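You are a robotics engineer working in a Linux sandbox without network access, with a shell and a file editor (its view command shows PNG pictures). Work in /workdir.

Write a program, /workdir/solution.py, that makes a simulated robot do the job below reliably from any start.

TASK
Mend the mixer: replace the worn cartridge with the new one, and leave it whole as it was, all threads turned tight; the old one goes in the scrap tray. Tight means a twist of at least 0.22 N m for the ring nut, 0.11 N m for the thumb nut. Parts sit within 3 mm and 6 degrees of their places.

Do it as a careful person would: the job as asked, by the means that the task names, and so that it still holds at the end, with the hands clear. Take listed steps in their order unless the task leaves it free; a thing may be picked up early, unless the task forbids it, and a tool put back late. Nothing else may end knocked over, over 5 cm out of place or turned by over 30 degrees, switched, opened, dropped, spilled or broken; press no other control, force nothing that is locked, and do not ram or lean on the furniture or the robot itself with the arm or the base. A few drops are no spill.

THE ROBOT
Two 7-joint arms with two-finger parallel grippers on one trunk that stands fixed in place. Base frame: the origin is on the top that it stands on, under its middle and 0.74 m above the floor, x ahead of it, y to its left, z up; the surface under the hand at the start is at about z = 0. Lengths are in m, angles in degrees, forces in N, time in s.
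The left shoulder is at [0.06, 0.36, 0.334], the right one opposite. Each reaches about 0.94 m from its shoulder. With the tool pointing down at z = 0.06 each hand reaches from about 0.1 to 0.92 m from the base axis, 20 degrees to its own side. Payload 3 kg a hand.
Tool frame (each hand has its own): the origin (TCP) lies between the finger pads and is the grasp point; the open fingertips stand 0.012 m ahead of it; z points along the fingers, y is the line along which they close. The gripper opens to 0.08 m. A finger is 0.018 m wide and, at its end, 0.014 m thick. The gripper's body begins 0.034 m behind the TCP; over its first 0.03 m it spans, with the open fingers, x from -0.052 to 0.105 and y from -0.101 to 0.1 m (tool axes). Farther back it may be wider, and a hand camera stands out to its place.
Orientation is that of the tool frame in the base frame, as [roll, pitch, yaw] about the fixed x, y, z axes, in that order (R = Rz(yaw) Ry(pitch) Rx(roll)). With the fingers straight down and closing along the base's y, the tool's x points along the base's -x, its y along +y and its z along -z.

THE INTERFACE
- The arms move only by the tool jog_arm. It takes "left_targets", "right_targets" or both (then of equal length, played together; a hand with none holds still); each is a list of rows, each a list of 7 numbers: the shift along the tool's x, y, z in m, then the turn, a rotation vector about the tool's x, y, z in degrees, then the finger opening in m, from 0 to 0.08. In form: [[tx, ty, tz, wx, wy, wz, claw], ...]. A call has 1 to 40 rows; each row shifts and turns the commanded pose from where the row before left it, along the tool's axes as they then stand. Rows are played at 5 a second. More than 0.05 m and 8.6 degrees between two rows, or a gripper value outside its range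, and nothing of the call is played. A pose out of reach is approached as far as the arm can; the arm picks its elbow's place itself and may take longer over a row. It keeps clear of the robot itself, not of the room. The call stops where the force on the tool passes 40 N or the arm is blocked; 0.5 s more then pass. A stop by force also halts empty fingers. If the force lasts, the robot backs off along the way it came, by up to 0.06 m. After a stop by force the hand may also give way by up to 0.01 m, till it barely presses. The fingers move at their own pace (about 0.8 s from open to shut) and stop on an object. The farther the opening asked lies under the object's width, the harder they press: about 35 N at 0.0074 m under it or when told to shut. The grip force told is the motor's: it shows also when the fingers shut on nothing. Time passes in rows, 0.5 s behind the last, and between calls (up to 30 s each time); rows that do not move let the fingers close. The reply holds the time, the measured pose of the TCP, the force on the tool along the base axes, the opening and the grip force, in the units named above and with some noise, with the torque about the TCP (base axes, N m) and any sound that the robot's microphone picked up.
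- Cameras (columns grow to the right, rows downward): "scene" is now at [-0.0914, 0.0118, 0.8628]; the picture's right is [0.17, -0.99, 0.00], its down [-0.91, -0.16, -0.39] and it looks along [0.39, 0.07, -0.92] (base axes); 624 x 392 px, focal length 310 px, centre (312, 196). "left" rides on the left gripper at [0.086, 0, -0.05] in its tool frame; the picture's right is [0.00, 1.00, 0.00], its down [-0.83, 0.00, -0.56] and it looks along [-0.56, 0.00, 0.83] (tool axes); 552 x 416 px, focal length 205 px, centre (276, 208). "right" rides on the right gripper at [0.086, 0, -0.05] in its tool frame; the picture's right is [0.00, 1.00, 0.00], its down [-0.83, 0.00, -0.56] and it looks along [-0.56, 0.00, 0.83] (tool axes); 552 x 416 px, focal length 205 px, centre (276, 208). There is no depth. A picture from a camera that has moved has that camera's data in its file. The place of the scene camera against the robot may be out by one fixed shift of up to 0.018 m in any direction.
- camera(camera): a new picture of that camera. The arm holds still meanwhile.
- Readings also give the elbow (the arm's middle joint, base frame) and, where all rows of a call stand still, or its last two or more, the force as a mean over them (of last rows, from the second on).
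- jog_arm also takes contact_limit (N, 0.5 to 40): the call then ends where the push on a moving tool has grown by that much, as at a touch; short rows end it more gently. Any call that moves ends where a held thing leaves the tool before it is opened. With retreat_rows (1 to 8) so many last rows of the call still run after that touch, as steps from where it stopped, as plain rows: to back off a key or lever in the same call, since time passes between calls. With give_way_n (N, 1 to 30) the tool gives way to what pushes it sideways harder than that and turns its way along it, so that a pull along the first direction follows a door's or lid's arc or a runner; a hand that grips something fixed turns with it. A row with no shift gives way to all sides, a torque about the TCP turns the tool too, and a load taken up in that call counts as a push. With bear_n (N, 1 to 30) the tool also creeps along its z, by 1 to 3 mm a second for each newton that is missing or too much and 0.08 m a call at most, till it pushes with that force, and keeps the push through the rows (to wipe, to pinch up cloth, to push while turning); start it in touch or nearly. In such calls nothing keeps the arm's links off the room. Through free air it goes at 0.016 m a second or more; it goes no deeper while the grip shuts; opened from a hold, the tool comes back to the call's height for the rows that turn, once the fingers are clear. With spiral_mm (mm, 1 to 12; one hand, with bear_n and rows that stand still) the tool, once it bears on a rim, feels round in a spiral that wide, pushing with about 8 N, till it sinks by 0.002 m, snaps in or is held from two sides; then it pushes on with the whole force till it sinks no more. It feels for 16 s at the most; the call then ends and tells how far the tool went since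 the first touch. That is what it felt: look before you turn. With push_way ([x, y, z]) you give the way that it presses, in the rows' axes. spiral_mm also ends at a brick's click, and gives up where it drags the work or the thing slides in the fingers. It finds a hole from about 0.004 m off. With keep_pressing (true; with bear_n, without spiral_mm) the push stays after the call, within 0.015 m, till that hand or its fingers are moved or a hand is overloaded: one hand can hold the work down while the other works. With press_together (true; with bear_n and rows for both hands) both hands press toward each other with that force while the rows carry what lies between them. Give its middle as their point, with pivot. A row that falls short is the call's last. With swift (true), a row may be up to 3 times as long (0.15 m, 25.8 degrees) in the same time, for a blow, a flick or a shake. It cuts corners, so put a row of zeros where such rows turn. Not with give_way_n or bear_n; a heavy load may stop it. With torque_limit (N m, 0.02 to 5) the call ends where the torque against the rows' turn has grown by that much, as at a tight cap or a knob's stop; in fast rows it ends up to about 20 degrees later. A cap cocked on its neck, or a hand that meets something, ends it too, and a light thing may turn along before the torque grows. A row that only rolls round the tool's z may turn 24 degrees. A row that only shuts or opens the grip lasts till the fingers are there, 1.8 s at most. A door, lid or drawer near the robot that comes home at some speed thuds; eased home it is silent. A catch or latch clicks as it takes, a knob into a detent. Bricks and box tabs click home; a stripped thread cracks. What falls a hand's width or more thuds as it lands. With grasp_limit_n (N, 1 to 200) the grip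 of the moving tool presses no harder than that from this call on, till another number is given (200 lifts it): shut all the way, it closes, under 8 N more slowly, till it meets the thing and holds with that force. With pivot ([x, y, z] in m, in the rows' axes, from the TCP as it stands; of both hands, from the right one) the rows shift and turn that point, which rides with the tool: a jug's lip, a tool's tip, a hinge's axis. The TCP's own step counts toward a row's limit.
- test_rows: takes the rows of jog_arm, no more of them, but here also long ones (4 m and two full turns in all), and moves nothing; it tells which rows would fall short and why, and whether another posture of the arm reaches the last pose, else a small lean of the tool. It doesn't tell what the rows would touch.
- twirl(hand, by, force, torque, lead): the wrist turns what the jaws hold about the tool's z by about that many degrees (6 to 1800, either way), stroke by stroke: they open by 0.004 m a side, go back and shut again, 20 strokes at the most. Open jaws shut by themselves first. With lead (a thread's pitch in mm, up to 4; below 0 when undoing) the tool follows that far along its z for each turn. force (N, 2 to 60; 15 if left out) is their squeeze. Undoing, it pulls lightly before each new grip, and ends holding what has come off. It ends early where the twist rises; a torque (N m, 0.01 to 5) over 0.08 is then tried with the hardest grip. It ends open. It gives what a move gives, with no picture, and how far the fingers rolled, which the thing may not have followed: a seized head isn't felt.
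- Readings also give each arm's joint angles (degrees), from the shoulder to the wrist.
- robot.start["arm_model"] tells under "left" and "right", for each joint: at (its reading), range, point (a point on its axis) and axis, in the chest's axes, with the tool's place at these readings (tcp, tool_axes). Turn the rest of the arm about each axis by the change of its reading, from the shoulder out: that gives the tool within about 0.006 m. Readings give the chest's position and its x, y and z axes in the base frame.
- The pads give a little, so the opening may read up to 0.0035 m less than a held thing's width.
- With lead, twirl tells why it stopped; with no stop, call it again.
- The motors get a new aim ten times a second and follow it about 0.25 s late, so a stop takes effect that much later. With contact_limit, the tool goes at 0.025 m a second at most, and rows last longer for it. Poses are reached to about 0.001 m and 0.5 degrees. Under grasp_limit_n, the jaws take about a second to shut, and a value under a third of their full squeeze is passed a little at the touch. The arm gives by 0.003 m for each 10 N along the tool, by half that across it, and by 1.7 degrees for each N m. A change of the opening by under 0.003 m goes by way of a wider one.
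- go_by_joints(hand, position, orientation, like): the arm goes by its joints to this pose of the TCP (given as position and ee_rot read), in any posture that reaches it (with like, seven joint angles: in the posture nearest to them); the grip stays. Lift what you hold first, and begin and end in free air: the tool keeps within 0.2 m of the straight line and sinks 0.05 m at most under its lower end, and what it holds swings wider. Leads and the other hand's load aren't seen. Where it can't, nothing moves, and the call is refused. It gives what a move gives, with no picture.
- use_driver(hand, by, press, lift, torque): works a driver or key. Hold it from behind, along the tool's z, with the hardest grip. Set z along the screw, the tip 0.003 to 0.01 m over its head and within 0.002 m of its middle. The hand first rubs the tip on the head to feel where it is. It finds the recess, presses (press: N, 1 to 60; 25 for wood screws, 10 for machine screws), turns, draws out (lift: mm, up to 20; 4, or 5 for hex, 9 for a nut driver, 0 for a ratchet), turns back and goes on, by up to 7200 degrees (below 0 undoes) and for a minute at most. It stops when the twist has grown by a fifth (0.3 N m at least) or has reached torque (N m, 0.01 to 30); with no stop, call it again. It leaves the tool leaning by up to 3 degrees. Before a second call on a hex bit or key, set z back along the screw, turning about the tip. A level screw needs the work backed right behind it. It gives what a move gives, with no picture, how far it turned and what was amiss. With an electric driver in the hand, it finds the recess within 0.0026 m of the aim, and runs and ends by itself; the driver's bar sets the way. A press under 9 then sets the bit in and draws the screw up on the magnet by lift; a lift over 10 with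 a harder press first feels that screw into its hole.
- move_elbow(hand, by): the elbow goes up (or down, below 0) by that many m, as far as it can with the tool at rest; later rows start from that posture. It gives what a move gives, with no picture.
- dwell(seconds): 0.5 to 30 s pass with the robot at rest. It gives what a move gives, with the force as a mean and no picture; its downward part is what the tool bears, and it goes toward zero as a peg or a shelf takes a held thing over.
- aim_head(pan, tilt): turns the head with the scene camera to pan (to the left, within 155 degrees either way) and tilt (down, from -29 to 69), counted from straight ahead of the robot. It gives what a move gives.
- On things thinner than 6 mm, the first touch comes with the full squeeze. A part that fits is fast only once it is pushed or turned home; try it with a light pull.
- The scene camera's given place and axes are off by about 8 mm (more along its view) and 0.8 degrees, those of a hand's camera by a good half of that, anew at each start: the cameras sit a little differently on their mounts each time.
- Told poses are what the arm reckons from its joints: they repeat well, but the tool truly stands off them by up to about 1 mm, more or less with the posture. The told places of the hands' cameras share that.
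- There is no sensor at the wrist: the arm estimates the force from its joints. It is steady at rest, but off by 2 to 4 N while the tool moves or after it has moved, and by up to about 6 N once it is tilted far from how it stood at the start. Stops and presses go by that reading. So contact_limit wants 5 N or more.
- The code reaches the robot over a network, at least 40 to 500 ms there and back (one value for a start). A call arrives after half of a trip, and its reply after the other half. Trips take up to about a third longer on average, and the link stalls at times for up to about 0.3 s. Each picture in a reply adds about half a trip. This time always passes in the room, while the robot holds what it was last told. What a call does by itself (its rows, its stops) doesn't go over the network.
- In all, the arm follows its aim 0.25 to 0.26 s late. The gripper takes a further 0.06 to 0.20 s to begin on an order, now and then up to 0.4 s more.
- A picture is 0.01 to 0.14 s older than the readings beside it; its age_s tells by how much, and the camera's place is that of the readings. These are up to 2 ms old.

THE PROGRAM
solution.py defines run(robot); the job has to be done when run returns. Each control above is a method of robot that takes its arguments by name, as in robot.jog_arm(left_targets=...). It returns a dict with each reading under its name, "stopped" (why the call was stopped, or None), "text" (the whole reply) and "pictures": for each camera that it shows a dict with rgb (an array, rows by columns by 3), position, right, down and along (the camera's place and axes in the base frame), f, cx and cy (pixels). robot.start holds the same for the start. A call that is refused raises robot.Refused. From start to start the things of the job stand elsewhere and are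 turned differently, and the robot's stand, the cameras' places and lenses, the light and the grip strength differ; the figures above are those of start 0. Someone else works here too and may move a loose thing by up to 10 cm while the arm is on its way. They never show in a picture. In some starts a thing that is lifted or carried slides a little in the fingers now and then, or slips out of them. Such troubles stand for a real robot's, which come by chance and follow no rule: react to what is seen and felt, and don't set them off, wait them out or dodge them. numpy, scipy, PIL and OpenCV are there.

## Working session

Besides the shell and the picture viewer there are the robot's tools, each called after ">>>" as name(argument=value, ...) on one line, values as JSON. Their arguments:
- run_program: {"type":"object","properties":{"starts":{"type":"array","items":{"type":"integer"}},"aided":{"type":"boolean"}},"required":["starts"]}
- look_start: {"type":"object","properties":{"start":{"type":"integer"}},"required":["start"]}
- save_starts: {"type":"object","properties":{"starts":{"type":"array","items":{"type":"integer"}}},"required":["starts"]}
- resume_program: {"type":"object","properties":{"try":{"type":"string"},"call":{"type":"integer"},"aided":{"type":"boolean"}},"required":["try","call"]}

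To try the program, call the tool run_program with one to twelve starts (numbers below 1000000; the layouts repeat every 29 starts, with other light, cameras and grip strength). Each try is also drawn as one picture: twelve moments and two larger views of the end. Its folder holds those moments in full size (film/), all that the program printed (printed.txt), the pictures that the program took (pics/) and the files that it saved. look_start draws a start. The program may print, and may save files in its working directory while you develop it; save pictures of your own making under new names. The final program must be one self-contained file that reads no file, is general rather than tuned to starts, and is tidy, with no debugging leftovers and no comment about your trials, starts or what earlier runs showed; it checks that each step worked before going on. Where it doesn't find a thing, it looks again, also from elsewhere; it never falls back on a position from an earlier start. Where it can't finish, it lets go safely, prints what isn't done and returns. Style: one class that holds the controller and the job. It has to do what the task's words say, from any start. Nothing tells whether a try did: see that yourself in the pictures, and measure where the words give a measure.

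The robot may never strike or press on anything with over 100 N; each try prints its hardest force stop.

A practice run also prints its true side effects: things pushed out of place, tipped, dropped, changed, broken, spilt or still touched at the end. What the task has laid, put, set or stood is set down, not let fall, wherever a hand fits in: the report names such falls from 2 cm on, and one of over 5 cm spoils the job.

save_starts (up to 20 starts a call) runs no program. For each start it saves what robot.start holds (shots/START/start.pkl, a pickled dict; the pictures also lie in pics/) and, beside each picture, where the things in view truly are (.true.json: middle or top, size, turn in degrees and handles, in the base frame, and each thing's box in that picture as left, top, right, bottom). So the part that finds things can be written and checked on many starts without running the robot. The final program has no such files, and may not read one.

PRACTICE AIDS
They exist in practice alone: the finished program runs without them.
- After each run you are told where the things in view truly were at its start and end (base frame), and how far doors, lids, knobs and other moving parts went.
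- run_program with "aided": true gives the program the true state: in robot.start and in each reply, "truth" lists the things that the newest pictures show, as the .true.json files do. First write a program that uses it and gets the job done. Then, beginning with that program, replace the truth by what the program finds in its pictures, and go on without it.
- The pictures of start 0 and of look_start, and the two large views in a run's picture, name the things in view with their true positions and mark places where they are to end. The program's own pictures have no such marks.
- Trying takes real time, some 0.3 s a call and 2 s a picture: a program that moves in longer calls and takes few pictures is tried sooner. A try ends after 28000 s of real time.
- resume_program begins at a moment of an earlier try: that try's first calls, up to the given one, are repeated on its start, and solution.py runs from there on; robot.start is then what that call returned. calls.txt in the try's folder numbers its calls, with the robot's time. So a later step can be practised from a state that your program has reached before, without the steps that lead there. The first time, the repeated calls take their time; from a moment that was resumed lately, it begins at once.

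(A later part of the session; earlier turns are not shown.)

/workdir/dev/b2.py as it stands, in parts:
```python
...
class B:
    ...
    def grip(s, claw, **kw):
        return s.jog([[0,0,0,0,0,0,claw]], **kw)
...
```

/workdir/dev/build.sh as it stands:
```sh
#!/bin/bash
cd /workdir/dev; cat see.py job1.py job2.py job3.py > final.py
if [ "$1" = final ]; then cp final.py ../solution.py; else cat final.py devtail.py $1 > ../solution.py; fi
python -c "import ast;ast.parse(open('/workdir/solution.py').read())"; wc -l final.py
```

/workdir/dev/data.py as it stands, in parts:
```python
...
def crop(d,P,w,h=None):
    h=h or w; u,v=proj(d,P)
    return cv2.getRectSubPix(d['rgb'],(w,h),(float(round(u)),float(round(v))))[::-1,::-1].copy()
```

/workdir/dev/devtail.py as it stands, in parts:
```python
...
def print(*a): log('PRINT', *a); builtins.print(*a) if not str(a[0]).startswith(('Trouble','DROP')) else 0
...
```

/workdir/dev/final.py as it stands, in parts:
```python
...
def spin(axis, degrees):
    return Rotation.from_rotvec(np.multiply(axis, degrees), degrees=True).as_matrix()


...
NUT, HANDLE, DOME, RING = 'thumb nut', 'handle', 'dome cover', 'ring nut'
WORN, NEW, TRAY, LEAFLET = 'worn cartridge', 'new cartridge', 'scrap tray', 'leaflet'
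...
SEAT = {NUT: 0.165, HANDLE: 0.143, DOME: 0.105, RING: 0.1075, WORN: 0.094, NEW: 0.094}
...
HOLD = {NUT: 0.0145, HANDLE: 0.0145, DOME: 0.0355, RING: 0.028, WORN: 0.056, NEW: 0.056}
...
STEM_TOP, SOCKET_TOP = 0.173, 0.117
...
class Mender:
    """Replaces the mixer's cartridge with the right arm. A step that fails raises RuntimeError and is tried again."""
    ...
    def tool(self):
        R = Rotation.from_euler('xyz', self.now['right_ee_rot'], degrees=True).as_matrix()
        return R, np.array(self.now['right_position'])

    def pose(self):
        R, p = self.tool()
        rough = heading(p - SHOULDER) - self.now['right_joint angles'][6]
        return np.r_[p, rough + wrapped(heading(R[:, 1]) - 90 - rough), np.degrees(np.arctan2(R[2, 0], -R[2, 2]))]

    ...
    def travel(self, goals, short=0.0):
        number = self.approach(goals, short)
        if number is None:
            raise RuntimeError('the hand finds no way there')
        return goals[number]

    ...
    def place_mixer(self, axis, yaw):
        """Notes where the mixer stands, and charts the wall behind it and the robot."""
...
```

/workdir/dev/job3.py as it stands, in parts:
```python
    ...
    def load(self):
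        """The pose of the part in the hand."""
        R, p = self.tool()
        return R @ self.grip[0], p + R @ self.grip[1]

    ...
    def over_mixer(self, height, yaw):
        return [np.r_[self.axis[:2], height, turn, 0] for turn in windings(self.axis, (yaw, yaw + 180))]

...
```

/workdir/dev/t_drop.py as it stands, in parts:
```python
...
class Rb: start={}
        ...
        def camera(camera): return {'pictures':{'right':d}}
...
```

>>> run_program(starts=[124,125,126,127,128,129,130,131,132,133,134,135])

```text
start 124: the program ran to its end; ended at 1055 s after 470 calls; force stops 0; side effects: none; picture: runs/065_start124/film.png
truly, at the start (base frame, m): new cartridge middle [0.474, 0.044, 0.04], turned 83.0 degrees; dome cover middle [0.372, 0.08, 0.123], turned -90.0 degrees; mixer handle middle [0.339, 0.08, 0.156], turned -90.0 degrees; thumb nut middle [0.372, 0.08, 0.174], turned -90.0 degrees; scrap top [0.176, -0.147, 0.004], turned -83.0 degrees; leaflet middle [0.641, 0.091, 0.133], turned -96.0 degrees
truly, at the end (base frame, m): new cartridge middle [0.372, 0.08, 0.133], turned 45.0 degrees; dome cover middle [0.372, 0.08, 0.123], turned -89.0 degrees; mixer handle middle [0.339, 0.08, 0.156], turned -90.0 degrees; thumb nut middle [0.372, 0.08, 0.174], turned -88.0 degrees; worn cartridge middle [0.204, -0.131, 0.044], turned 150.0 degrees; scrap top [0.176, -0.147, 0.004], turned -83.0 degrees; leaflet middle [0.641, 0.091, 0.133], turned -96.0 degrees; scrap tray middle [0.176, -0.147, 0.014], turned -83.0 degrees
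Trouble: the new cartridge slipped out of the fingers.
Trouble: the handle slipped out of the fingers.
The mixer is mended.

start 125: the program ran to its end; ended at 943 s after 403 calls; force stops 0; side effects: none; picture: runs/065_start125/film.png
truly, at the start (base frame, m): new cartridge middle [0.181, 0.039, 0.04], turned 35.0 degrees; dome cover middle [0.322, 0.13, 0.123], turned -90.0 degrees; mixer handle middle [0.289, 0.13, 0.156], turned -90.0 degrees; thumb nut middle [0.322, 0.13, 0.174], turned -90.0 degrees; scrap top [0.425, -0.103, 0.004], turned -100.0 degrees; leaflet middle [0.571, 0.266, 0.133], turned -84.0 degrees; scrap tray middle [0.425, -0.103, 0.014], turned -100.0 degrees
truly, at the end (base frame, m): dome cover middle [0.322, 0.13, 0.123], turned -90.0 degrees; mixer handle middle [0.289, 0.13, 0.156], turned -90.0 degrees; thumb nut middle [0.322, 0.13, 0.174], turned -88.0 degrees; worn cartridge middle [0.426, -0.104, 0.044], turned -90.0 degrees; scrap top [0.425, -0.103, 0.004], turned -100.0 degrees; leaflet middle [0.571, 0.266, 0.133], turned -84.0 degrees; scrap tray middle [0.425, -0.103, 0.014], turned -100.0 degrees
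The mixer is mended.

start 126: the program ran to its end; ended at 2296 s after 1168 calls; force stops 0; side effects: mx dome on the floor; picture: runs/065_start126/film.png
truly, at the start (base frame, m): new cartridge middle [0.364, -0.004, 0.04], turned -109.0 degrees; dome cover middle [0.372, 0.18, 0.123], turned -90.0 degrees; mixer handle middle [0.339, 0.18, 0.156], turned -90.0 degrees; thumb nut middle [0.372, 0.18, 0.174], turned -90.0 degrees; scrap top [0.237, -0.111, 0.004], turned -75.0 degrees; leaflet middle [0.597, 0.243, 0.133], turned -92.0 degrees
truly, at the end (base frame, m): new cartridge middle [0.372, 0.18, 0.133], turned -106.0 degrees; ring nut middle [0.372, 0.18, 0.119], turned -27.0 degrees; dome cover middle [0.445, 0.895, -0.717], turned 9.0 degrees; mixer handle middle [0.567, -0.18, 0.013], turned -91.0 degrees; thumb nut middle [0.48, -0.12, 0.009], turned -52.0 degrees; worn cartridge middle [0.248, -0.09, 0.044], turned -89.0 degrees; scrap top [0.237, -0.111, 0.004], turned -75.0 degrees; leaflet middle [0.597, 0.243, 0.133], turned -92.0 degrees
Trouble: the ring nut slipped out of the fingers.
Trouble: the dome cover slipped out of the fingers.
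Trouble: the dome cover lies out of reach.
Trouble: the dome cover lies out of reach.
Trouble: the dome cover is nowhere to be seen.
Trouble: the dome cover lies out of reach.
Trouble: the dome cover lies out of reach.
Giving up: 6 attempts failed. Not done: fit the dome cover; fit the handle; fit the thumb nut; check the handle; leave the worn cartridge in the tray.

start 127: the program ran to its end; ended at 1245 s after 491 calls; force stops 0; side effects: none; picture: runs/065_start127/film.png
truly, at the start (base frame, m): new cartridge middle [0.334, -0.001, 0.04], turned 127.0 degrees; dome cover middle [0.322, 0.18, 0.123], turned -90.0 degrees; mixer handle middle [0.289, 0.18, 0.156], turned -90.0 degrees; thumb nut middle [0.322, 0.18, 0.174], turned -90.0 degrees; scrap top [0.303, -0.16, 0.004], turned -59.0 degrees; leaflet middle [0.573, 0.154, 0.133], turned -100.0 degrees
truly, at the end (base frame, m): dome cover middle [0.322, 0.18, 0.123], turned -81.0 degrees; mixer handle middle [0.289, 0.18, 0.156], turned -90.0 degrees; thumb nut middle [0.322, 0.18, 0.174], turned -75.0 degrees; worn cartridge middle [0.321, -0.151, 0.044], turned -90.0 degrees; scrap top [0.303, -0.16, 0.004], turned -59.0 degrees; leaflet middle [0.573, 0.154, 0.133], turned -100.0 degrees
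Trouble: the handle slipped out of the fingers.
The mixer is mended.

start 128: the program ran to its end; ended at 1075 s after 409 calls; force stops 1, the hardest at 40 N; side effects: none; picture: runs/065_start128/film.png
truly, at the start (base frame, m): new cartridge middle [0.354, -0.01, 0.04], turned 168.0 degrees; dome cover middle [0.372, 0.18, 0.123], turned -90.0 degrees; mixer handle middle [0.339, 0.18, 0.156], turned -90.0 degrees; thumb nut middle [0.372, 0.18, 0.174], turned -90.0 degrees; scrap top [0.26, -0.154, 0.004], turned -106.0 degrees; leaflet middle [0.614, 0.088, 0.133], turned -99.0 degrees
truly, at the end (base frame, m): new cartridge middle [0.372, 0.18, 0.133], turned 167.0 degrees; dome cover middle [0.372, 0.18, 0.123], turned -95.0 degrees; mixer handle middle [0.339, 0.18, 0.156], turned -90.0 degrees; thumb nut middle [0.372, 0.18, 0.174], turned -118.0 degrees; worn cartridge middle [0.282, -0.141, 0.044], turned -90.0 degrees; scrap top [0.26, -0.154, 0.004], turned -106.0 degrees; leaflet middle [0.614, 0.088, 0.133], turned -99.0 degrees
Trouble: the thumb nut is no longer where it was.
The mixer is mended.

start 129: the program ran to its end; ended at 1104 s after 406 calls; force stops 1, the hardest at 40 N; side effects: none; picture: runs/065_start129/film.png
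truly, at the start (base frame, m): new cartridge middle [0.197, 0.091, 0.04], turned -84.0 degrees; dome cover middle [0.322, 0.23, 0.123], turned -90.0 degrees; mixer handle middle [0.289, 0.23, 0.156], turned -90.0 degrees; thumb nut middle [0.322, 0.23, 0.174], turned -90.0 degrees; scrap top [0.352, -0.011, 0.004], turned 167.0 degrees; leaflet middle [0.562, 0.349, 0.133], turned -93.0 degrees; scrap tray middle [0.352, -0.011, 0.014], turned 167.0 degrees
truly, at the end (base frame, m): new cartridge middle [0.322, 0.23, 0.133], turned -113.0 degrees; dome cover middle [0.322, 0.23, 0.123], turned -90.0 degrees; mixer handle middle [0.289, 0.23, 0.156], turned -90.0 degrees; thumb nut middle [0.322, 0.23, 0.174], turned -58.0 degrees; worn cartridge middle [0.354, -0.011, 0.044], turned -90.0 degrees; scrap top [0.352, -0.011, 0.004], turned 167.0 degrees; leaflet middle [0.562, 0.349, 0.133], turned -93.0 degrees; scrap tray middle [0.352, -0.011, 0.014], turned 167.0 degrees
The mixer is mended.

start 130: the program ran to its end; ended at 985 s after 429 calls; force stops 0; side effects: none; picture: runs/065_start130/film.png
truly, at the start (base frame, m): new cartridge middle [0.362, 0.006, 0.04], turned 154.0 degrees; dome cover middle [0.322, 0.13, 0.123], turned -90.0 degrees; mixer handle middle [0.289, 0.13, 0.156], turned -90.0 degrees; thumb nut middle [0.322, 0.13, 0.174], turned -90.0 degrees; scrap top [0.414, -0.147, 0.004], turned -95.0 degrees; leaflet middle [0.565, 0.237, 0.133], turned -94.0 degrees; scrap tray middle [0.414, -0.147, 0.014], turned -95.0 degrees
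truly, at the end (base frame, m): dome cover middle [0.322, 0.13, 0.123], turned -89.0 degrees; mixer handle middle [0.289, 0.129, 0.156], turned -89.0 degrees; thumb nut middle [0.322, 0.13, 0.174], turned -77.0 degrees; worn cartridge middle [0.415, -0.145, 0.044], turned -89.0 degrees; scrap top [0.414, -0.147, 0.004], turned -95.0 degrees; leaflet middle [0.565, 0.237, 0.133], turned -94.0 degrees; scrap tray middle [0.414, -0.147, 0.014], turned -95.0 degrees
Trouble: the dome cover slipped out of the fingers.
The mixer is mended.

start 131: the program ran to its end; ended at 934 s after 399 calls; force stops 0; side effects: none; picture: runs/065_start131/film.png
truly, at the start (base frame, m): new cartridge middle [0.131, 0.122, 0.04], turned 62.0 degrees; dome cover middle [0.372, 0.23, 0.123], turned -90.0 degrees; mixer handle middle [0.339, 0.23, 0.156], turned -90.0 degrees; thumb nut middle [0.372, 0.23, 0.174], turned -90.0 degrees; scrap top [0.475, -0.042, 0.004], turned -83.0 degrees; scrap tray middle [0.475, -0.042, 0.014], turned -83.0 degrees; leaflet middle [0.603, 0.359, 0.133], turned -86.0 degrees
truly, at the end (base frame, m): dome cover middle [0.372, 0.23, 0.123], turned -89.0 degrees; mixer handle middle [0.339, 0.23, 0.156], turned -90.0 degrees; thumb nut middle [0.372, 0.23, 0.174], turned -27.0 degrees; worn cartridge middle [0.476, -0.04, 0.044], turned -90.0 degrees; scrap top [0.475, -0.042, 0.004], turned -83.0 degrees; leaflet middle [0.603, 0.359, 0.133], turned -86.0 degrees; scrap tray middle [0.475, -0.042, 0.014], turned -83.0 degrees
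The mixer is mended.

start 132: the program ran to its end; ended at 964 s after 397 calls; force stops 0; side effects: none; picture: runs/065_start132/film.png
truly, at the start (base frame, m): new cartridge middle [0.17, 0.009, 0.04], turned -126.0 degrees; dome cover middle [0.322, 0.13, 0.123], turned -90.0 degrees; mixer handle middle [0.289, 0.13, 0.156], turned -90.0 degrees; thumb nut middle [0.322, 0.13, 0.174], turned -90.0 degrees; scrap top [0.379, -0.012, 0.004], turned 89.0 degrees; leaflet middle [0.599, 0.026, 0.133], turned -96.0 degrees; scrap tray middle [0.379, -0.012, 0.014], turned 89.0 degrees
truly, at the end (base frame, m): dome cover middle [0.322, 0.13, 0.123], turned -91.0 degrees; mixer handle middle [0.289, 0.13, 0.156], turned -90.0 degrees; thumb nut middle [0.322, 0.13, 0.174], turned -89.0 degrees; worn cartridge middle [0.381, -0.01, 0.044], turned -60.0 degrees; scrap top [0.379, -0.012, 0.004], turned 89.0 degrees; scrap tray middle [0.379, -0.012, 0.014], turned 89.0 degrees; leaflet middle [0.599, 0.026, 0.133], turned -96.0 degrees
The mixer is mended.

start 133: the program ran to its end; ended at 986 s after 402 calls; force stops 0; side effects: none; picture: runs/065_start133/film.png
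truly, at the start (base frame, m): new cartridge middle [0.222, -0.006, 0.04], turned 119.0 degrees; dome cover middle [0.372, 0.18, 0.123], turned -90.0 degrees; mixer handle middle [0.339, 0.18, 0.156], turned -90.0 degrees; thumb nut middle [0.372, 0.18, 0.174], turned -90.0 degrees; scrap top [0.427, -0.19, 0.004], turned -113.0 degrees; leaflet middle [0.621, 0.31, 0.133], turned -77.0 degrees; scrap tray middle [0.427, -0.19, 0.014], turned -113.0 degrees
truly, at the end (base frame, m): dome cover middle [0.372, 0.18, 0.123], turned -91.0 degrees; mixer handle middle [0.339, 0.18, 0.156], turned -91.0 degrees; thumb nut middle [0.372, 0.18, 0.174], turned -58.0 degrees; worn cartridge middle [0.428, -0.19, 0.044], turned -89.0 degrees; scrap top [0.427, -0.19, 0.004], turned -113.0 degrees; leaflet middle [0.621, 0.31, 0.133], turned -77.0 degrees
Trouble: something is in the way under the handle.
The mixer is mended.

start 134: the program ran to its end; ended at 1028 s after 397 calls; force stops 0; side effects: none; picture: runs/065_start134/film.png
truly, at the start (base frame, m): new cartridge middle [0.238, 0.106, 0.04], turned -157.0 degrees; dome cover middle [0.372, 0.18, 0.123], turned -90.0 degrees; mixer handle middle [0.339, 0.18, 0.156], turned -90.0 degrees; thumb nut middle [0.372, 0.18, 0.174], turned -90.0 degrees; scrap top [0.231, -0.063, 0.004], turned 55.0 degrees; leaflet middle [0.581, 0.268, 0.133], turned -89.0 degrees
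truly, at the end (base frame, m): dome cover middle [0.372, 0.18, 0.123], turned -84.0 degrees; mixer handle middle [0.339, 0.18, 0.156], turned -90.0 degrees; thumb nut middle [0.372, 0.18, 0.174], turned 8.0 degrees; worn cartridge middle [0.233, -0.062, 0.044], turned -90.0 degrees; scrap top [0.231, -0.063, 0.004], turned 55.0 degrees; leaflet middle [0.581, 0.268, 0.133], turned -89.0 degrees; scrap tray middle [0.231, -0.063, 0.014], turned 55.0 degrees
The mixer is mended.

start 135: the program ran to its end; ended at 947 s after 392 calls; force stops 0; side effects: none; picture: runs/065_start135/film.png
truly, at the start (base frame, m): new cartridge middle [0.249, 0.033, 0.04], turned -144.0 degrees; dome cover middle [0.272, 0.18, 0.123], turned -90.0 degrees; mixer handle middle [0.239, 0.18, 0.156], turned -90.0 degrees; thumb nut middle [0.272, 0.18, 0.174], turned -90.0 degrees; scrap top [0.208, -0.109, 0.004], turned -120.0 degrees; leaflet middle [0.472, 0.298, 0.133], turned -95.0 degrees
truly, at the end (base frame, m): dome cover middle [0.272, 0.18, 0.123], turned -90.0 degrees; mixer handle middle [0.239, 0.18, 0.156], turned -90.0 degrees; thumb nut middle [0.272, 0.18, 0.174], turned -47.0 degrees; worn cartridge middle [0.218, -0.095, 0.044], turned -90.0 degrees; scrap top [0.208, -0.109, 0.004], turned -120.0 degrees; leaflet middle [0.472, 0.298, 0.133], turned -95.0 degrees; scrap tray middle [0.208, -0.109, 0.014], turned -120.0 degrees
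The mixer is mended.
```

View /workdir/runs/065_start126/film.png

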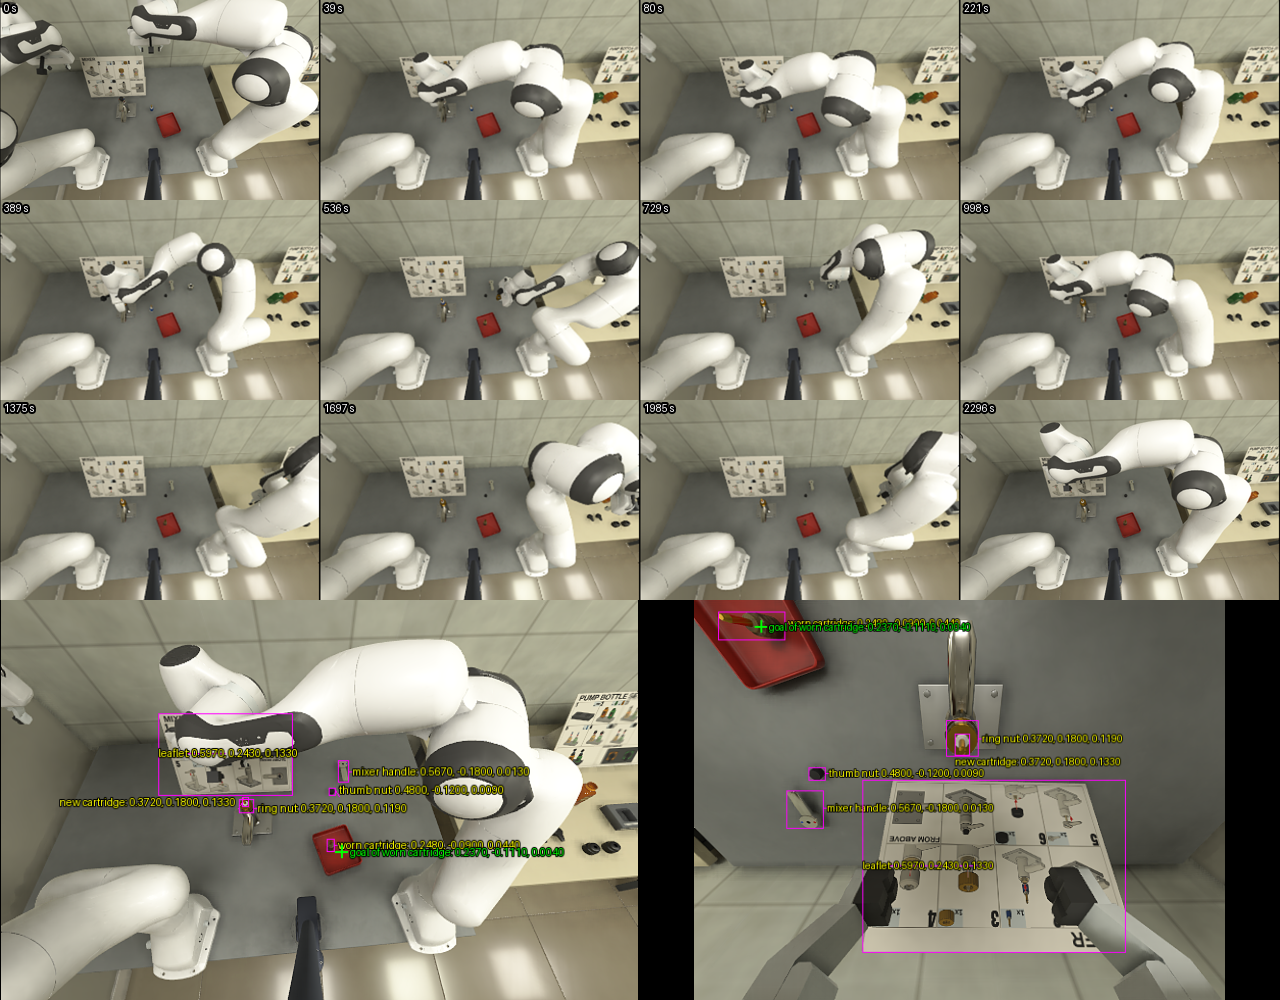

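```bash
cd /workdir/runs/065_start126; ls; cat printed.txt; wc calls.txt; grep -n "left the tool" calls.txt | head; sed -n 1,5p calls.txt | cut -c1-300
```

```text
calls.txt
film
film.png
pics
printed.txt
solution.py
Trouble: the ring nut slipped out of the fingers.
Trouble: the dome cover slipped out of the fingers.
Trouble: the dome cover lies out of reach.
Trouble: the dome cover lies out of reach.
Trouble: the dome cover is nowhere to be seen.
Trouble: the dome cover lies out of reach.
Trouble: the dome cover lies out of reach.
Giving up: 6 attempts failed. Not done: fit the dome cover; fit the handle; fit the thumb nut; check the handle; leave the worn cartridge in the tray.
 1168  4672 24487 calls.txt
1 1.4 s go_by_joints
2 2.4 s jog_arm
3 5.1 s jog_arm
4 6.1 s jog_arm
5 7.1 s jog_arm
```

```bash
cd /workdir/runs/065_start126; grep -n dwell calls.txt; ls pics | grep png | tr '\n' ' ' | cut -c1-3000; ls film
```

```text
131:131 399.2 s dwell
303:303 749.6 s dwell
000_left.png 000_right.png 000_scene.png 007_right.png 012_right.png 015_right.png 020_right.png 024_right.png 029_right.png 032_right.png 036_right.png 043_right.png 048_right.png 072_right.png 080_right.png 099_right.png 1000_right.png 1004_right.png 1007_right.png 1010_right.png 1015_right.png 1018_right.png 1021_right.png 1024_right.png 1027_right.png 1031_right.png 1035_right.png 1038_right.png 1041_right.png 1044_right.png 1048_right.png 1051_right.png 1054_right.png 1060_right.png 1068_right.png 1073_right.png 1077_right.png 107_right.png 1081_right.png 1086_right.png 1091_right.png 1095_right.png 1098_right.png 1101_right.png 1105_right.png 1109_right.png 1112_right.png 1117_right.png 1121_right.png 1124_right.png 1127_right.png 1130_right.png 1133_right.png 1138_right.png 1143_right.png 1148_right.png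 1153_right.png 1158_right.png 1162_right.png 1166_right.png 1170_right.png 1174_right.png 1177_right.png 1180_right.png 1184_right.png 1192_right.png 1197_right.png 1201_right.png 1204_right.png 1207_right.png 1211_right.png 1214_right.png 1217_right.png 124_right.png 132_right.png 161_right.png 164_right.png 169_right.png 172_right.png 190_right.png 198_right.png 203_right.png 209_right.png 220_right.png 230_right.png 234_right.png 254_right.png 259_right.png 266_right.png 272_right.png 284_right.png 316_right.png 319_right.png 324_right.png 341_right.png 346_right.png 352_right.png 355_right.png 358_right.png 362_right.png 365_right.png 369_right.png 373_right.png 378_right.png 384_right.png 388_right.png 392_right.png 395_right.png 400_right.png 405_right.png 408_right.png 411_right.png 416_right.png 421_right.png 427_right.png 431_right.png 437_right.png 440_right.png 443_right.png 446_right.png 452_right.png 456_right.png 461_right.png 465_right.png 469_right.png 474_right.png 478_right.png 481_right.png 484_right.png 489_right.png 493_right.png 497_right.png 500_right.png 503_right.png 507_right.png 510_right.png 513_right.png 518_right.png 522_right.png 527_right.png 531_right.png 536_right.png 542_right.png 547_right.png 551_right.png 556_right.png 560_right.png 563_right.png 567_right.png 572_right.png 575_right.png 578_right.png 583_right.png 586_right.png 591_right.png 596_right.png 599_right.png 602_right.png 607_right.png 611_right.png 614_right.png 617_right.png 620_right.png 623_right.png 626_right.png 629_right.png 634_right.png 640_right.png 643_right.png 646_right.png 649_right.png 654_right.png 659_right.png 664_right.png 669_right.png 674_right.png 679_right.png 682_right.png 686_right.png 689_right.png 693_right.png 738_right.png 773_right.png 779_right.png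 783_right.png 787_right.png 794_right.png 800_right.png 804_right.png 808_right.png 811_right.png 814_right.png 817_right.png 820_right.png 823_right.png 826_right.png 830_right.png 834_right.png 838_right.png 841_right.png 844_right.png 847_right.png 850_right.png 853_right.png 858_right.png 863_right.png 867_right.png 870_right.png 874_right.png 877_right.png 880_r
00_0s.png
01_39s.png
02_80s.png
03_221s.png
04_389s.png
05_536s.png
06_729s.png
07_998s.png
08_1375s.png
09_1697s.png
10_1985s.png
11_2296s.png
```

```bash
cd /workdir/runs; python - <<'E'
from PIL import Image, ImageDraw
import glob
ims=[]
for s in range(124,136):
    fs=sorted(glob.glob(f'065_start{s}/pics/*_right.png'))
    im=Image.open(f'065_start{s}/film.png').convert('RGB')
    w,h=im.size
    c=im.crop((694,600,1226,1000)).resize((426,320))
    ImageDraw.Draw(c).text((4,4),str(s),fill='white')
    ims.append(c)
sheet=Image.new('RGB',(426*4,320*3))
for i,c in enumerate(ims): sheet.paste(c,(426*(i%4),320*(i//4)))
sheet.save('/tmp/ends065.png')
E
```

```text
(no output)
```

View /tmp/ends065.png

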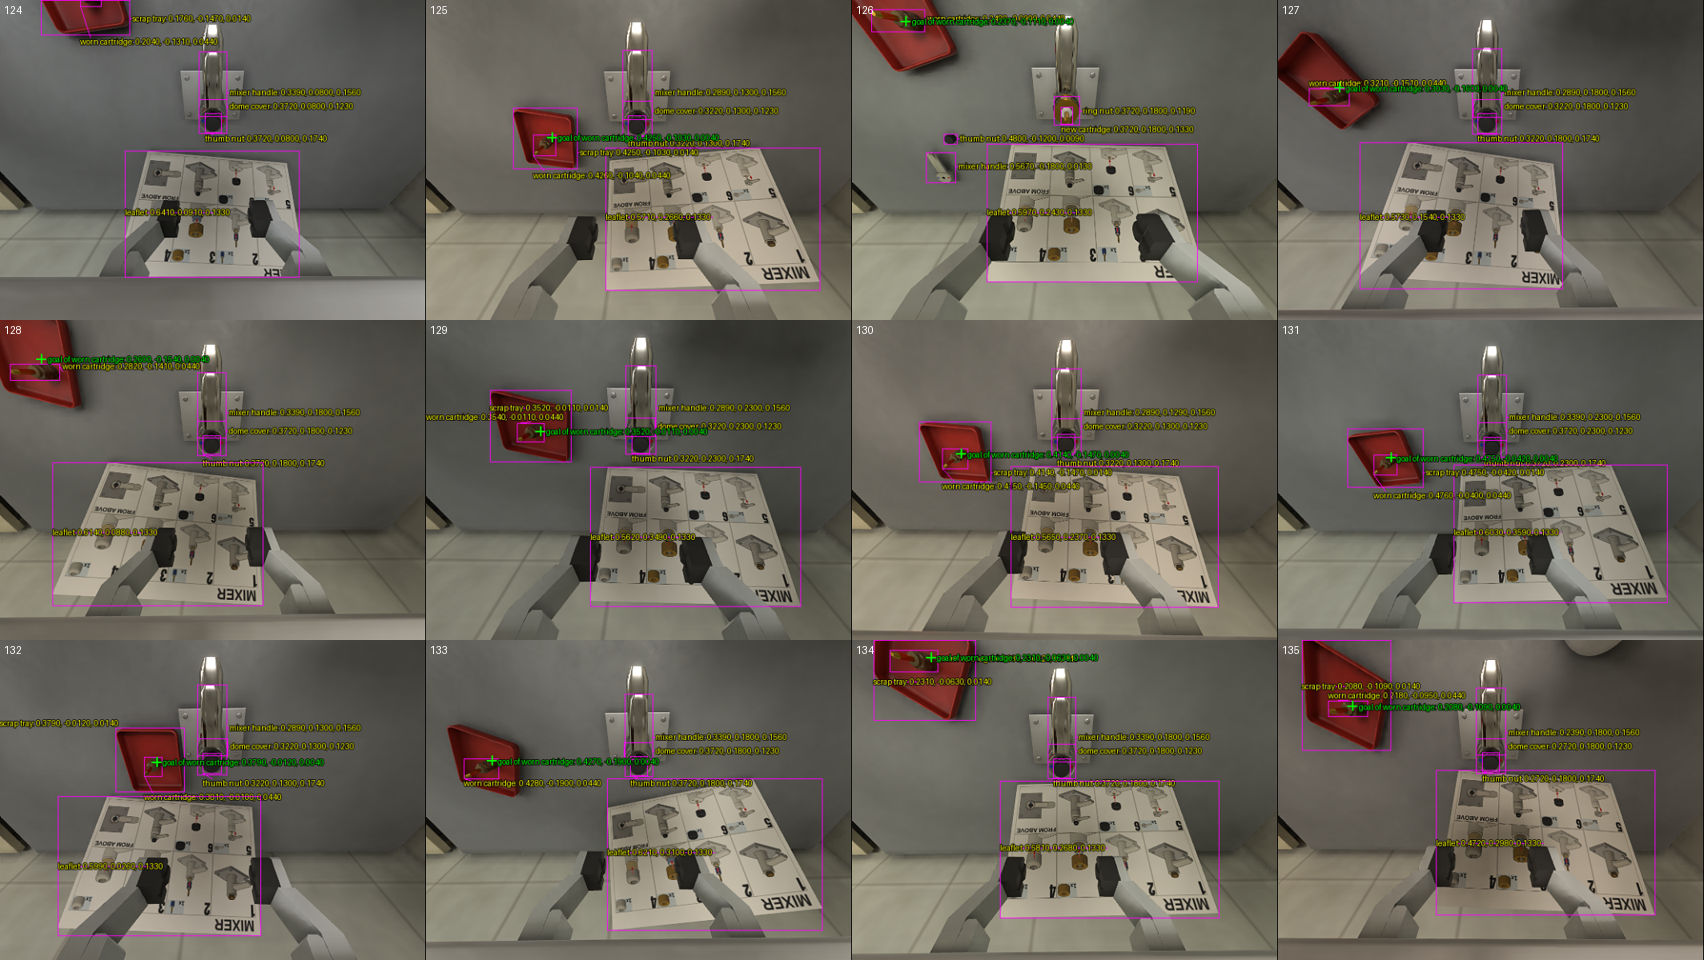

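```bash
cd /workdir/runs/065_start126; sed -n 290,310p calls.txt; python - <<'E'
from PIL import Image, ImageDraw
import json
fs=['316','319','324','341','346','352']
sheet=Image.new('RGB',(552*3,416*2))
for i,f in enumerate(fs):
    im=Image.open(f'pics/{f}_right.png').convert('RGB'); j=json.load(open(f'pics/{f}_right.json'))
    ImageDraw.Draw(im).text((4,4),f+' '+str(j.get('position')),fill='white')
    sheet.paste(im,(552*(i%3),416*(i//3)))
sheet.save('/tmp/s126.png')
E
```

```text
290 729.0 s jog_arm
291 729.0 s camera
292 730.0 s jog_arm
293 731.1 s jog_arm
294 732.1 s jog_arm
295 733.1 s jog_arm
296 737.5 s jog_arm
297 738.7 s jog_arm
298 739.6 s jog_arm
299 741.3 s jog_arm
300 742.3 s jog_arm
301 742.5 s test_rows
302 747.1 s jog_arm
303 749.6 s dwell
304 751.0 s jog_arm
305 751.1 s test_rows
306 752.7 s jog_arm
307 752.8 s camera
308 754.5 s test_rows
309 757.7 s jog_arm
310 758.6 s jog_arm
```

View /tmp/s126.png

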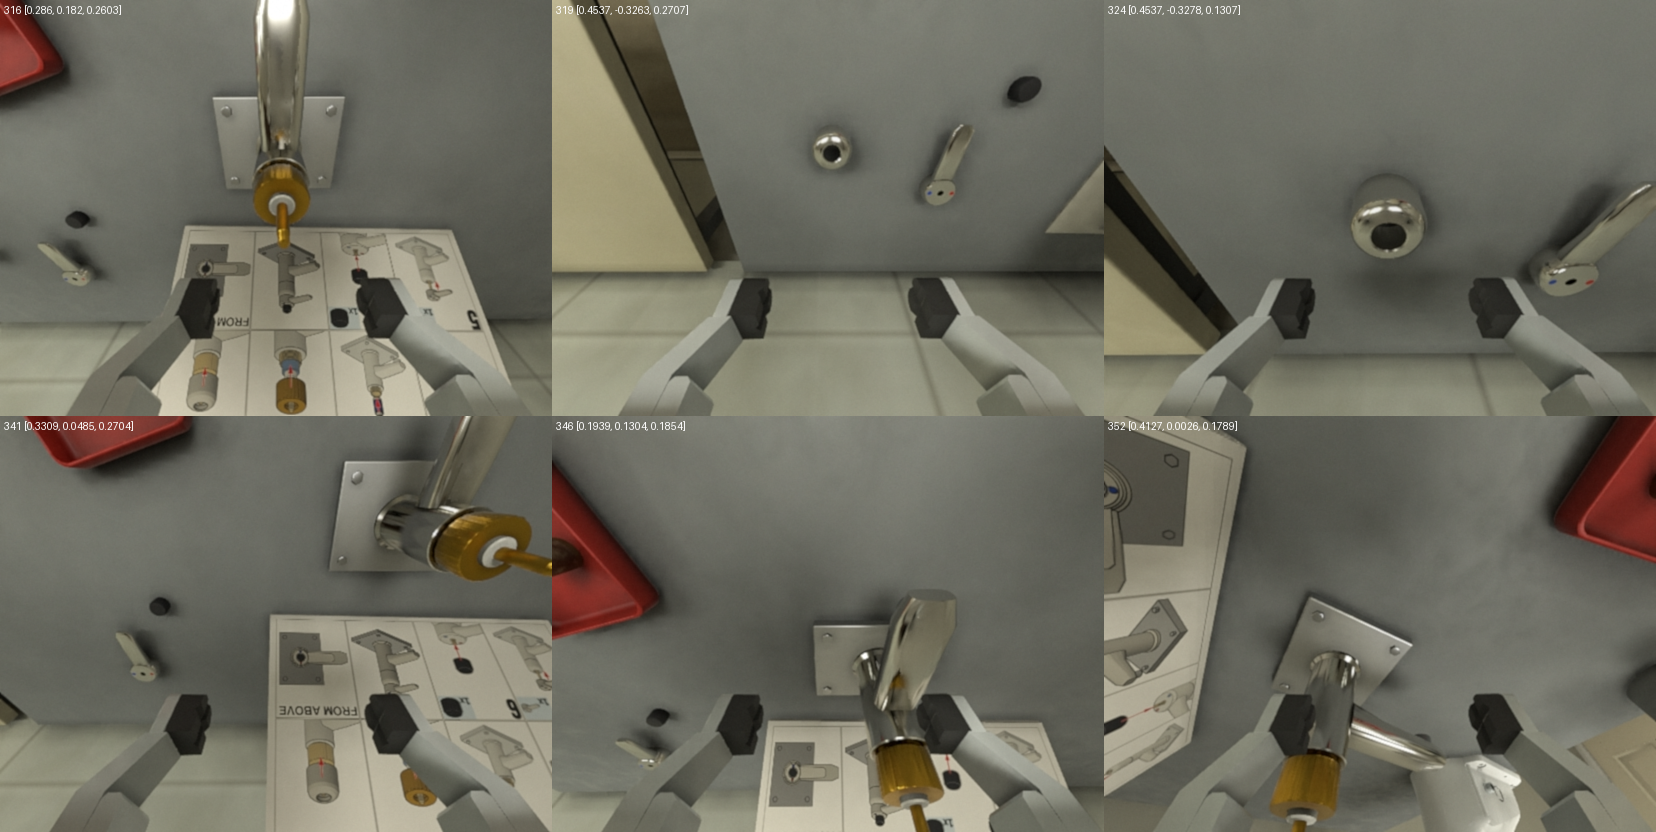

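```bash
cd /workdir; cat dev/devtail.py; grep -l "slipped" runs/*/log.txt | wc -l; grep -c "slipped" runs/*/printed.txt | grep -v ":0" | tr '\n' ' '
```

```text
import builtins, pickle, time, traceback, functools
np.set_printoptions(precision=4, suppress=True, linewidth=200)
_log = open('log.txt', 'w')
def log(*a): builtins.print(*a, file=_log, flush=True)
def print(*a): log('PRINT', *a); builtins.print(*a) if not str(a[0]).startswith(('Trouble','DROP')) else 0
_TN = {NUT: 'thumb nut', HANDLE: 'mixer handle', DOME: 'dome cover', RING: 'ring nut', WORN: 'worn cartridge', NEW: 'new cartridge', TRAY: 'scrap', LEAFLET: 'leaflet'}
def _fmt(v):
    if isinstance(v, dict): return 'view'
    if isinstance(v, (list, tuple)):
        if len(v) == 3 and isinstance(v[1], np.ndarray) and v[1].shape == (3, 3): return '(%.2f lean %.0f %s)' % (v[0], lean(v[1]), v[2].round(4))
        return '[%d: %s]' % (len(v), ' '.join(_fmt(q) for q in v[:2]))
    if isinstance(v, np.ndarray): return 'lean %.0f' % lean(v) if v.shape == (3, 3) else str(v.round(4))
    if isinstance(v, float): return '%.4f' % v
    return str(v)[:110]
class Dev(Mender):
    depth = 0; n = 0; truth = {}; label = ''
    def call(self, control, **a):
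        try: return super().call(control, **a)
        finally:
            l = self.now; self.elbow = min(getattr(self, 'elbow', (9,)), (l['right_elbow'][2], *l['right_elbow'][:2])); self.calls = getattr(self, 'calls', 0) + 1
            for t in l.get('truth') or []: self.truth[t['name']] = t
            extra = {k: v for k, v in a.items() if k not in ('right_targets', 'hand', 'like')}
            if extra or l['stopped'] or l.get('heard'):
                t = self.truth.get(_TN.get(self.held)); rel = ''
                if t and l.get('truth'): rel = 'TRUE rel %s tilt %s yaw %s' % (((np.array(t['centre']) - self.tool()[1]) * 1000).round(1), t['tilt'], t['yaw'])
                log('  ' * self.depth + f"> {control} {extra} t={l['time_s']} {self.pose().round(4)} F={l['right_force']} gap={l['right_finger_gap']} {l.get('fingers rolled', '')} {rel} {l.get('heard') or ''} {(l['stopped'] or '').replace('the force on the tool changed by as much as was asked', 'TOUCH').split(';')[0][:140]}")
    def look(self):
        camera = self.robot.camera
        def keep(**a):
            r = camera(**a); p = r['pictures']['right']; self.n += 1
            for t in r.get('truth') or []: self.truth[t['name']] = t
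            d = {k: v for k, v in p.items() if k != 'rgb'}
            d.update(png=cv2.imencode('.png', p['rgb'][:, :, ::-1])[1], truth=r.get('truth'), held=self.held, read={k: v for k, v in self.now.items() if k not in ('pictures', 'text', 'truth')},
                     state={k: getattr(self, k) for k in ('mount', 'axis', 'yaw', 'things', 'unsure', 'held', 'grip', 'gap', 'claw', 'opening')})
            pickle.dump(d, open(f"v{self.n:03d}_{self.label}.pkl", 'wb')); log('  ' * self.depth + f'picture {self.n} at {self.pose().round(3)}')
            return r
        class Proxy:
            camera = staticmethod(keep)
        robot, self.robot = self.robot, Proxy
        try: return super().look()
        finally: self.robot = robot
    def reaches(self, way):
        ok = super().reaches(way)
        if not ok: log('  ' * self.depth + 'unreachable', way[-1].round(3))
        return ok
    def err(self, name):
        t = self.truth.get(_TN.get(name))
        if t is None or name not in self.things: return ''
        R, p = self.things[name]; P = points(name, R, p); c = p + R @ ((SHAPES[name][:, :3].min(0) + SHAPES[name][:, :3].max(0)) / 2)
        return 'ERR %s tilt %s/%.0f' % (((c - np.array(t.get('centre', t.get('top')))) * 1000).round(1), t.get('tilt'), lean(R))
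def _wrap(k):
    f = getattr(Mender, k)
    @functools.wraps(f)
    def g(self, *a, **kw):
        big = k in ('survey', 'remove', 'install', 'scrap', 'locate', 'examine', 'pick', 'set_down', 'take_off', 'put_on', 'press_home', 'review', 'tighten', 'seated', 'withdraw', 'shove')
        old = self.label
        if big:
            log('  ' * self.depth + k, *map(_fmt, a), 't=%s' % self.now['time_s']); self.depth += 1
            self.label = k.replace('_', '') + '_' + str(a[0] if a and isinstance(a[0], str) else self.held).replace(' ', '')
        t0 = time.process_time()
        try:
            r = f(self, *a, **kw)
            name = a[0] if a and isinstance(a[0], str) else None
            if k != 'recheck' or not r or len(a) > 2 and a[2] != 0.6 or len(a) == 2:
                log('  ' * self.depth + '=', k, *([] if big else map(_fmt, a)), '->', _fmt(r), self.err(name) if k in ('recheck', 'examine', 'locate') else '', 'cpu %.1f' % (time.process_time() - t0))
            return r
        finally:
            self.label = old
            if big: self.depth -= 1
    setattr(Dev, k, g)
for _k in 'survey remove install scrap locate examine pick set_down take_off put_on press_home review tighten seated withdraw recheck refresh candidates find calibrate grips spots feel_down shove pushes approach'.split(): _wrap(_k)
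_refine = refine
def refine(*a, **kw):
    r = _refine(*a, **kw)
    import sys
    if sys._getframe(1).f_code.co_name in ('height_fit',) or sys._getframe(2).f_code.co_name == 'recheck': log('        refine', _fmt(r), 'moved', ((r[2] - a[3]) * 1000).round(1), 'turn %.1f' % heading((r[1] @ a[2].T)[:, 0]))
    return r
def run(robot):
    j = Dev(robot)
    try: j.run()
    except Exception: print(traceback.format_exc())
    print('t', j.now['time_s'], 'pictures', j.n, 'lowest elbow', j.elbow, 'cpu %.0f' % time.process_time())
53
runs/036_start21/printed.txt:1 runs/036_start23/printed.txt:2 runs/037_start1/printed.txt:3 runs/037_start10/printed.txt:3 runs/037_start11/printed.txt:2 runs/037_start13/printed.txt:2 runs/037_start14/printed.txt:5 runs/037_start17/printed.txt:2 runs/037_start2/printed.txt:3 runs/037_start22/printed.txt:5 runs/037_start4/printed.txt:1 runs/037_start6/printed.txt:1 runs/037_start7/printed.txt:1 runs/037_start9/printed.txt:2 runs/045_start100/printed.txt:1 runs/045_start103/printed.txt:4 runs/058_start112/printed.txt:2 runs/058_start121/printed.txt:1 runs/065_start124/printed.txt:2 runs/065_start126/printed.txt:2 runs/065_start127/printed.txt:1 runs/065_start130/printed.txt:1 
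```

```bash
cd /workdir; python - <<'E'
import glob,re,os
for f in sorted(glob.glob('runs/*/log.txt')):
    L=open(f).read().split('\n')
    d=os.path.dirname(f)
    if any('DROP' in l for l in L): continue
    for i,l in enumerate(L):
        if l.startswith('PRINT') and 'slipped' in l:
            prev=[x.strip() for x in L[max(0,i-6):i] if '> jog_arm' in x or '> twirl' in x]
            nxt=[x.strip() for x in L[i:i+400] if x.strip().startswith('= examine') and 'True' in x][:1]
            ex=[x.strip() for x in L[i:i+400] if x.strip().startswith('examine')][:1]
            print(os.path.basename(d), l[15:40], '|', prev[-1][:150] if prev else '', '|', ex[0][:70] if ex else '', nxt[0][:60] if nxt else '')
E
```

```text
036_start21 the worn cartridge slippe | > jog_arm {'contact_limit': 8} t=394.9 [ 0.3724  0.1301  0.1499  0.1    -0.    ] F=[-0.4, 0.5, -0.1] gap=0.0339 | examine worn cartridge lean 90 [ 0.3375 -0.0891  0.0123] t=409.9 = examine -> True ERR [ 0.9 -0.5 -1.1] tilt 90/91 cpu 2.1
036_start23 the dome cover slipped ou | > jog_arm {} t=250.8 [ 0.3721  0.1791  0.1407 -0.1002  0.1   ] F=[1.0, 0.2, 0.1] gap=0.0465   pop | examine dome cover lean 90 [0.3327 0.1542 0.0242] t=266.3 = examine -> True ERR [-278.3  171.8   15.2] tilt 90/90 cpu 
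036_start23 the ring nut slipped out  | > jog_arm {'contact_limit': 8} t=540.4 [ 0.57   -0.1824  0.0271  0.2002 -0.1   ] F=[1.2, 0.1, 1.3] gap=0.0603 |  
038_start30 the ring nut slipped out  | > jog_arm {'contact_limit': 12} t=411.6 [  0.3716   0.0797   0.1551 280.8002  -0.1   ] F=[-0.6, -0.7, -0.3] gap=0.0397 | examine ring nut lean 0 [ 0.5085 -0.0952 -0.    ] t=428.4 = examine -> True ERR [ 0.2 -0.4  0.1] tilt 0/0 cpu 2.4
038_start30 the worn cartridge slippe | > jog_arm {'contact_limit': 35} t=468.4 [ 0.3722  0.0799  0.1578 -0.2995 -0.1   ] F=[-1.3, -1.5, 0.9] gap=0.0072  TRUE rel [ -0.2   0.1 -16.8] tilt 0  | examine worn cartridge lean 90 [ 0.3554 -0.1074  0.0123] t=482.8 = examine -> True ERR [-0.1 -0.6 -1.7] tilt 90/89 cpu 1.3
038_start30 the ring nut slipped out  | > jog_arm {'contact_limit': 8} t=570.0 [ 0.5086 -0.0958  0.0282 90.3997  0.1   ] F=[0.5, -0.4, 1.9] gap=0.0603 | examine ring nut lean 0 [ 0.5543 -0.082  -0.    ] t=587.5 = examine -> True ERR [ 0.8 -0.3  0.1] tilt 0/0 cpu 1.3
038_start33 the dome cover slipped ou |  | examine dome cover lean 0 [0.3905 0.044  0.    ] t=271.6 = examine -> True ERR [-0.6 -0.6 -0.4] tilt 0/0 cpu 2.2
038_start38 the handle slipped out of | > jog_arm {'contact_limit': 35} t=224.3 [ 0.321   0.1301  0.1648 -0.0997  0.1   ] F=[1.1, -2.6, -1.1] gap=0.0427  TRUE rel [-32.   -0.1  -1.8] tilt 0  | examine handle lean 90 [ 0.4683 -0.004   0.02  ] t=233.3 = examine -> True ERR [ 4.1 -7.4  7.8] tilt 178/178 cpu 3.8
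038_start38 the ring nut slipped out  | > jog_arm {'contact_limit': 12} t=552.0 [  0.3213   0.1302   0.155  290.0998   0.1   ] F=[-0.5, 0.0, 0.1] gap=0.0397  TRUE rel [  0.7  -0.2 -35. ] til | examine ring nut lean 0 [ 0.4177  0.0109 -0.    ] t=573.4 = examine -> True ERR [-0.4 -0.5  0.1] tilt 0/0 cpu 1.9
038_start40 the worn cartridge slippe | > jog_arm {'contact_limit': 35} t=460.4 [ 0.3219  0.1799  0.1577 -0.1002 -0.1   ] F=[-0.3, 1.0, -0.1] gap=0.0074 | examine worn cartridge lean 90 [0.3188 0.0926 0.0123] t=473.4 = examine -> True ERR [ 0.5 -0.8 -2.2] tilt 90/90 cpu 2.1
038_start40 the dome cover slipped ou | > jog_arm {'contact_limit': 8} t=740.7 [ 0.2394  0.0611  0.0349 49.9007  0.2   ] F=[0.0, 0.2, 0.0] gap=0.0674 | examine dome cover lean 2 [0.3245 0.1811 0.1032] t=756.8 = examine -> True ERR [0.1 0.2 0.3] tilt 0/1 cpu 1.3
038_start40 the worn cartridge slippe | > jog_arm {'contact_limit': 8} t=1080.8 [  0.3359   0.0468   0.0169 139.2005  -0.3   ] F=[0.5, 1.5, 1.3] gap=0.034 | examine worn cartridge lean 90 [ 0.3309 -0.0536  0.0123] t=1099.9 = examine -> True ERR [-0.4 -0.6  0.8] tilt 90/91 cpu 2.2
042_start41 the ring nut slipped out  |  | examine ring nut lean 0 [ 0.4278 -0.2447  0.    ] t=432.2 = examine -> True ERR [0.7 0.5 0.1] tilt 0/0 cpu 2.4
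042_start51 the ring nut slipped out  | > jog_arm {'contact_limit': 12} t=386.1 [  0.3717   0.08     0.1548 279.5005   0.1   ] F=[0.7, -0.2, -1.1] gap=0.0398 | examine ring nut lean 1 [0.3716 0.0782 0.1094] t=405.2 = examine -> True ERR [-0.2 -1.2 -0.3] tilt 11/11 cpu 1.7
046_start106 the dome cover slipped ou | > jog_arm {'contact_limit': 35} t=259.4 [ 0.2722  0.1799  0.1483 -0.3     0.1   ] F=[-0.8, 0.1, -0.5] gap=0.0466  TRUE rel [ -0.2   0.1 -17.3] tilt 0  | examine dome cover lean 0 [ 0.5432 -0.0613  0.    ] t=277.0 = examine -> True ERR [ 0.7 -0.  -0.4] tilt 0/0 cpu 2.8
046_start106 the new cartridge slipped | > jog_arm {'contact_limit': 8} t=480.8 [ 0.2498  0.0335  0.056  30.001  -0.3   ] F=[-0.2, 1.0, 0.3] gap=0.0292 | examine new cartridge lean 0 [0.2516 0.0282 0.    ] t=492.4 = examine -> True ERR [ 1.   0.4 -0.7] tilt 0/0 cpu 3.2
046_start106 the new cartridge slipped | > jog_arm {'contact_limit': 8} t=520.8 [ 0.2518  0.028   0.0563 19.6     0.1   ] F=[0.4, 0.6, -0.3] gap=0.03 | examine new cartridge lean 0 [ 0.2499  0.032  -0.    ] t=530.7 = examine -> True ERR [ 0.4  0.5 -0.7] tilt 0/0 cpu 2.8
046_start111 the new cartridge slipped | > jog_arm {'contact_limit': 8} t=467.8 [ 0.306   0.1392  0.0561 50.0007  0.4   ] F=[0.5, 1.9, 0.7] gap=0.0293 | examine new cartridge lean 90 [0.3173 0.1325 0.0121] t=479.7 = examine -> True ERR [ 1.1  0.4 -0.7] tilt 90/92 cpu 2.8
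057_start64 the handle slipped out of | > jog_arm {'contact_limit': 8} t=854.9 [ 0.5394 -0.3892  0.0137  0.7003  0.2   ] F=[0.5, -2.3, -0.1] gap=0.0642 | examine handle lean 180 [ 0.5171 -0.2614  0.0257] t=873.4 = examine -> True ERR [-0.3  0.9 -0. ] tilt 0/0 cpu 9.1
```

```bash
cd /workdir/dev; cat x5.py | head -40; cat > x6.py <<'E'

STEP = 0.03
def run(robot):
    j = Mender(robot)
    j.place_mixer(np.array([0.372, 0.18]), 0.0)
    for n in (WORN, DOME, HANDLE, NUT): del j.things[n]
    j.things[NEW] = LEVEL, j.axis + SEAT[NEW] * Z
    j.things[HANDLE] = LEVEL, np.array([0.6, -0.18, 0]); j.things[NUT] = LEVEL, np.array([0.48, -0.12, 0])
    j.things[TRAY] = spin(Z, 15), np.array([0.237, -0.111, 0])
    j.held, j.grip, j.gap, j.claw = DOME, (j.tool()[0].T, HOLD[DOME] * Z), j.now['right_finger_gap'], 0.0
    builtins.print(j.pose(), j.now['time_s'])
    rows = j.rows
    j.rows = lambda way, step=STEP, swing=8: rows(way, step, swing)
    try:
        j.travel(j.over_mixer(STEM_TOP + j.grip[1][2] + 0.012, j.yaw))
        builtins.print('no slip', j.now['time_s'])
    except RuntimeError as e:
        builtins.print(e, j.pose(), j.now['time_s'])
        robot.aim_head(pan=20, tilt=60)
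        for i in range(10):
            r = robot.camera(camera='scene')
            builtins.print(r.get('time_s'), [(t['centre'], t['tilt'], t['yaw']) for t in r.get('truth') or [] if t['name'] == 'dome cover'])
            robot.dwell(seconds=1)
E
./build.sh x6.py
```

```text
def run(robot):
    j = Mender(robot); j.claw = 0.062
    def say(tag, r=''): builtins.print(tag, r, j.now['time_s'], j.pose(), j.now['right_elbow'], j.now['right_joint angles'], j.now['right_force'])
    say('start'); say('rise', j.rise(0.2))
    for k in range(3):
        say('elbow', j.call('move_elbow', hand='right', by=0.15)); builtins.print([l for l in j.now['text'].split('\n') if 'elbow' in l and not l.startswith(('left', 'right_'))])
    start = np.r_[0.372, 0.08, LOWEST, 99.7, 0]
    j.follow([(j.pose() + start) / 2, start]); say('back')
    say('rise', j.rise(0.25))
1308 final.py
```

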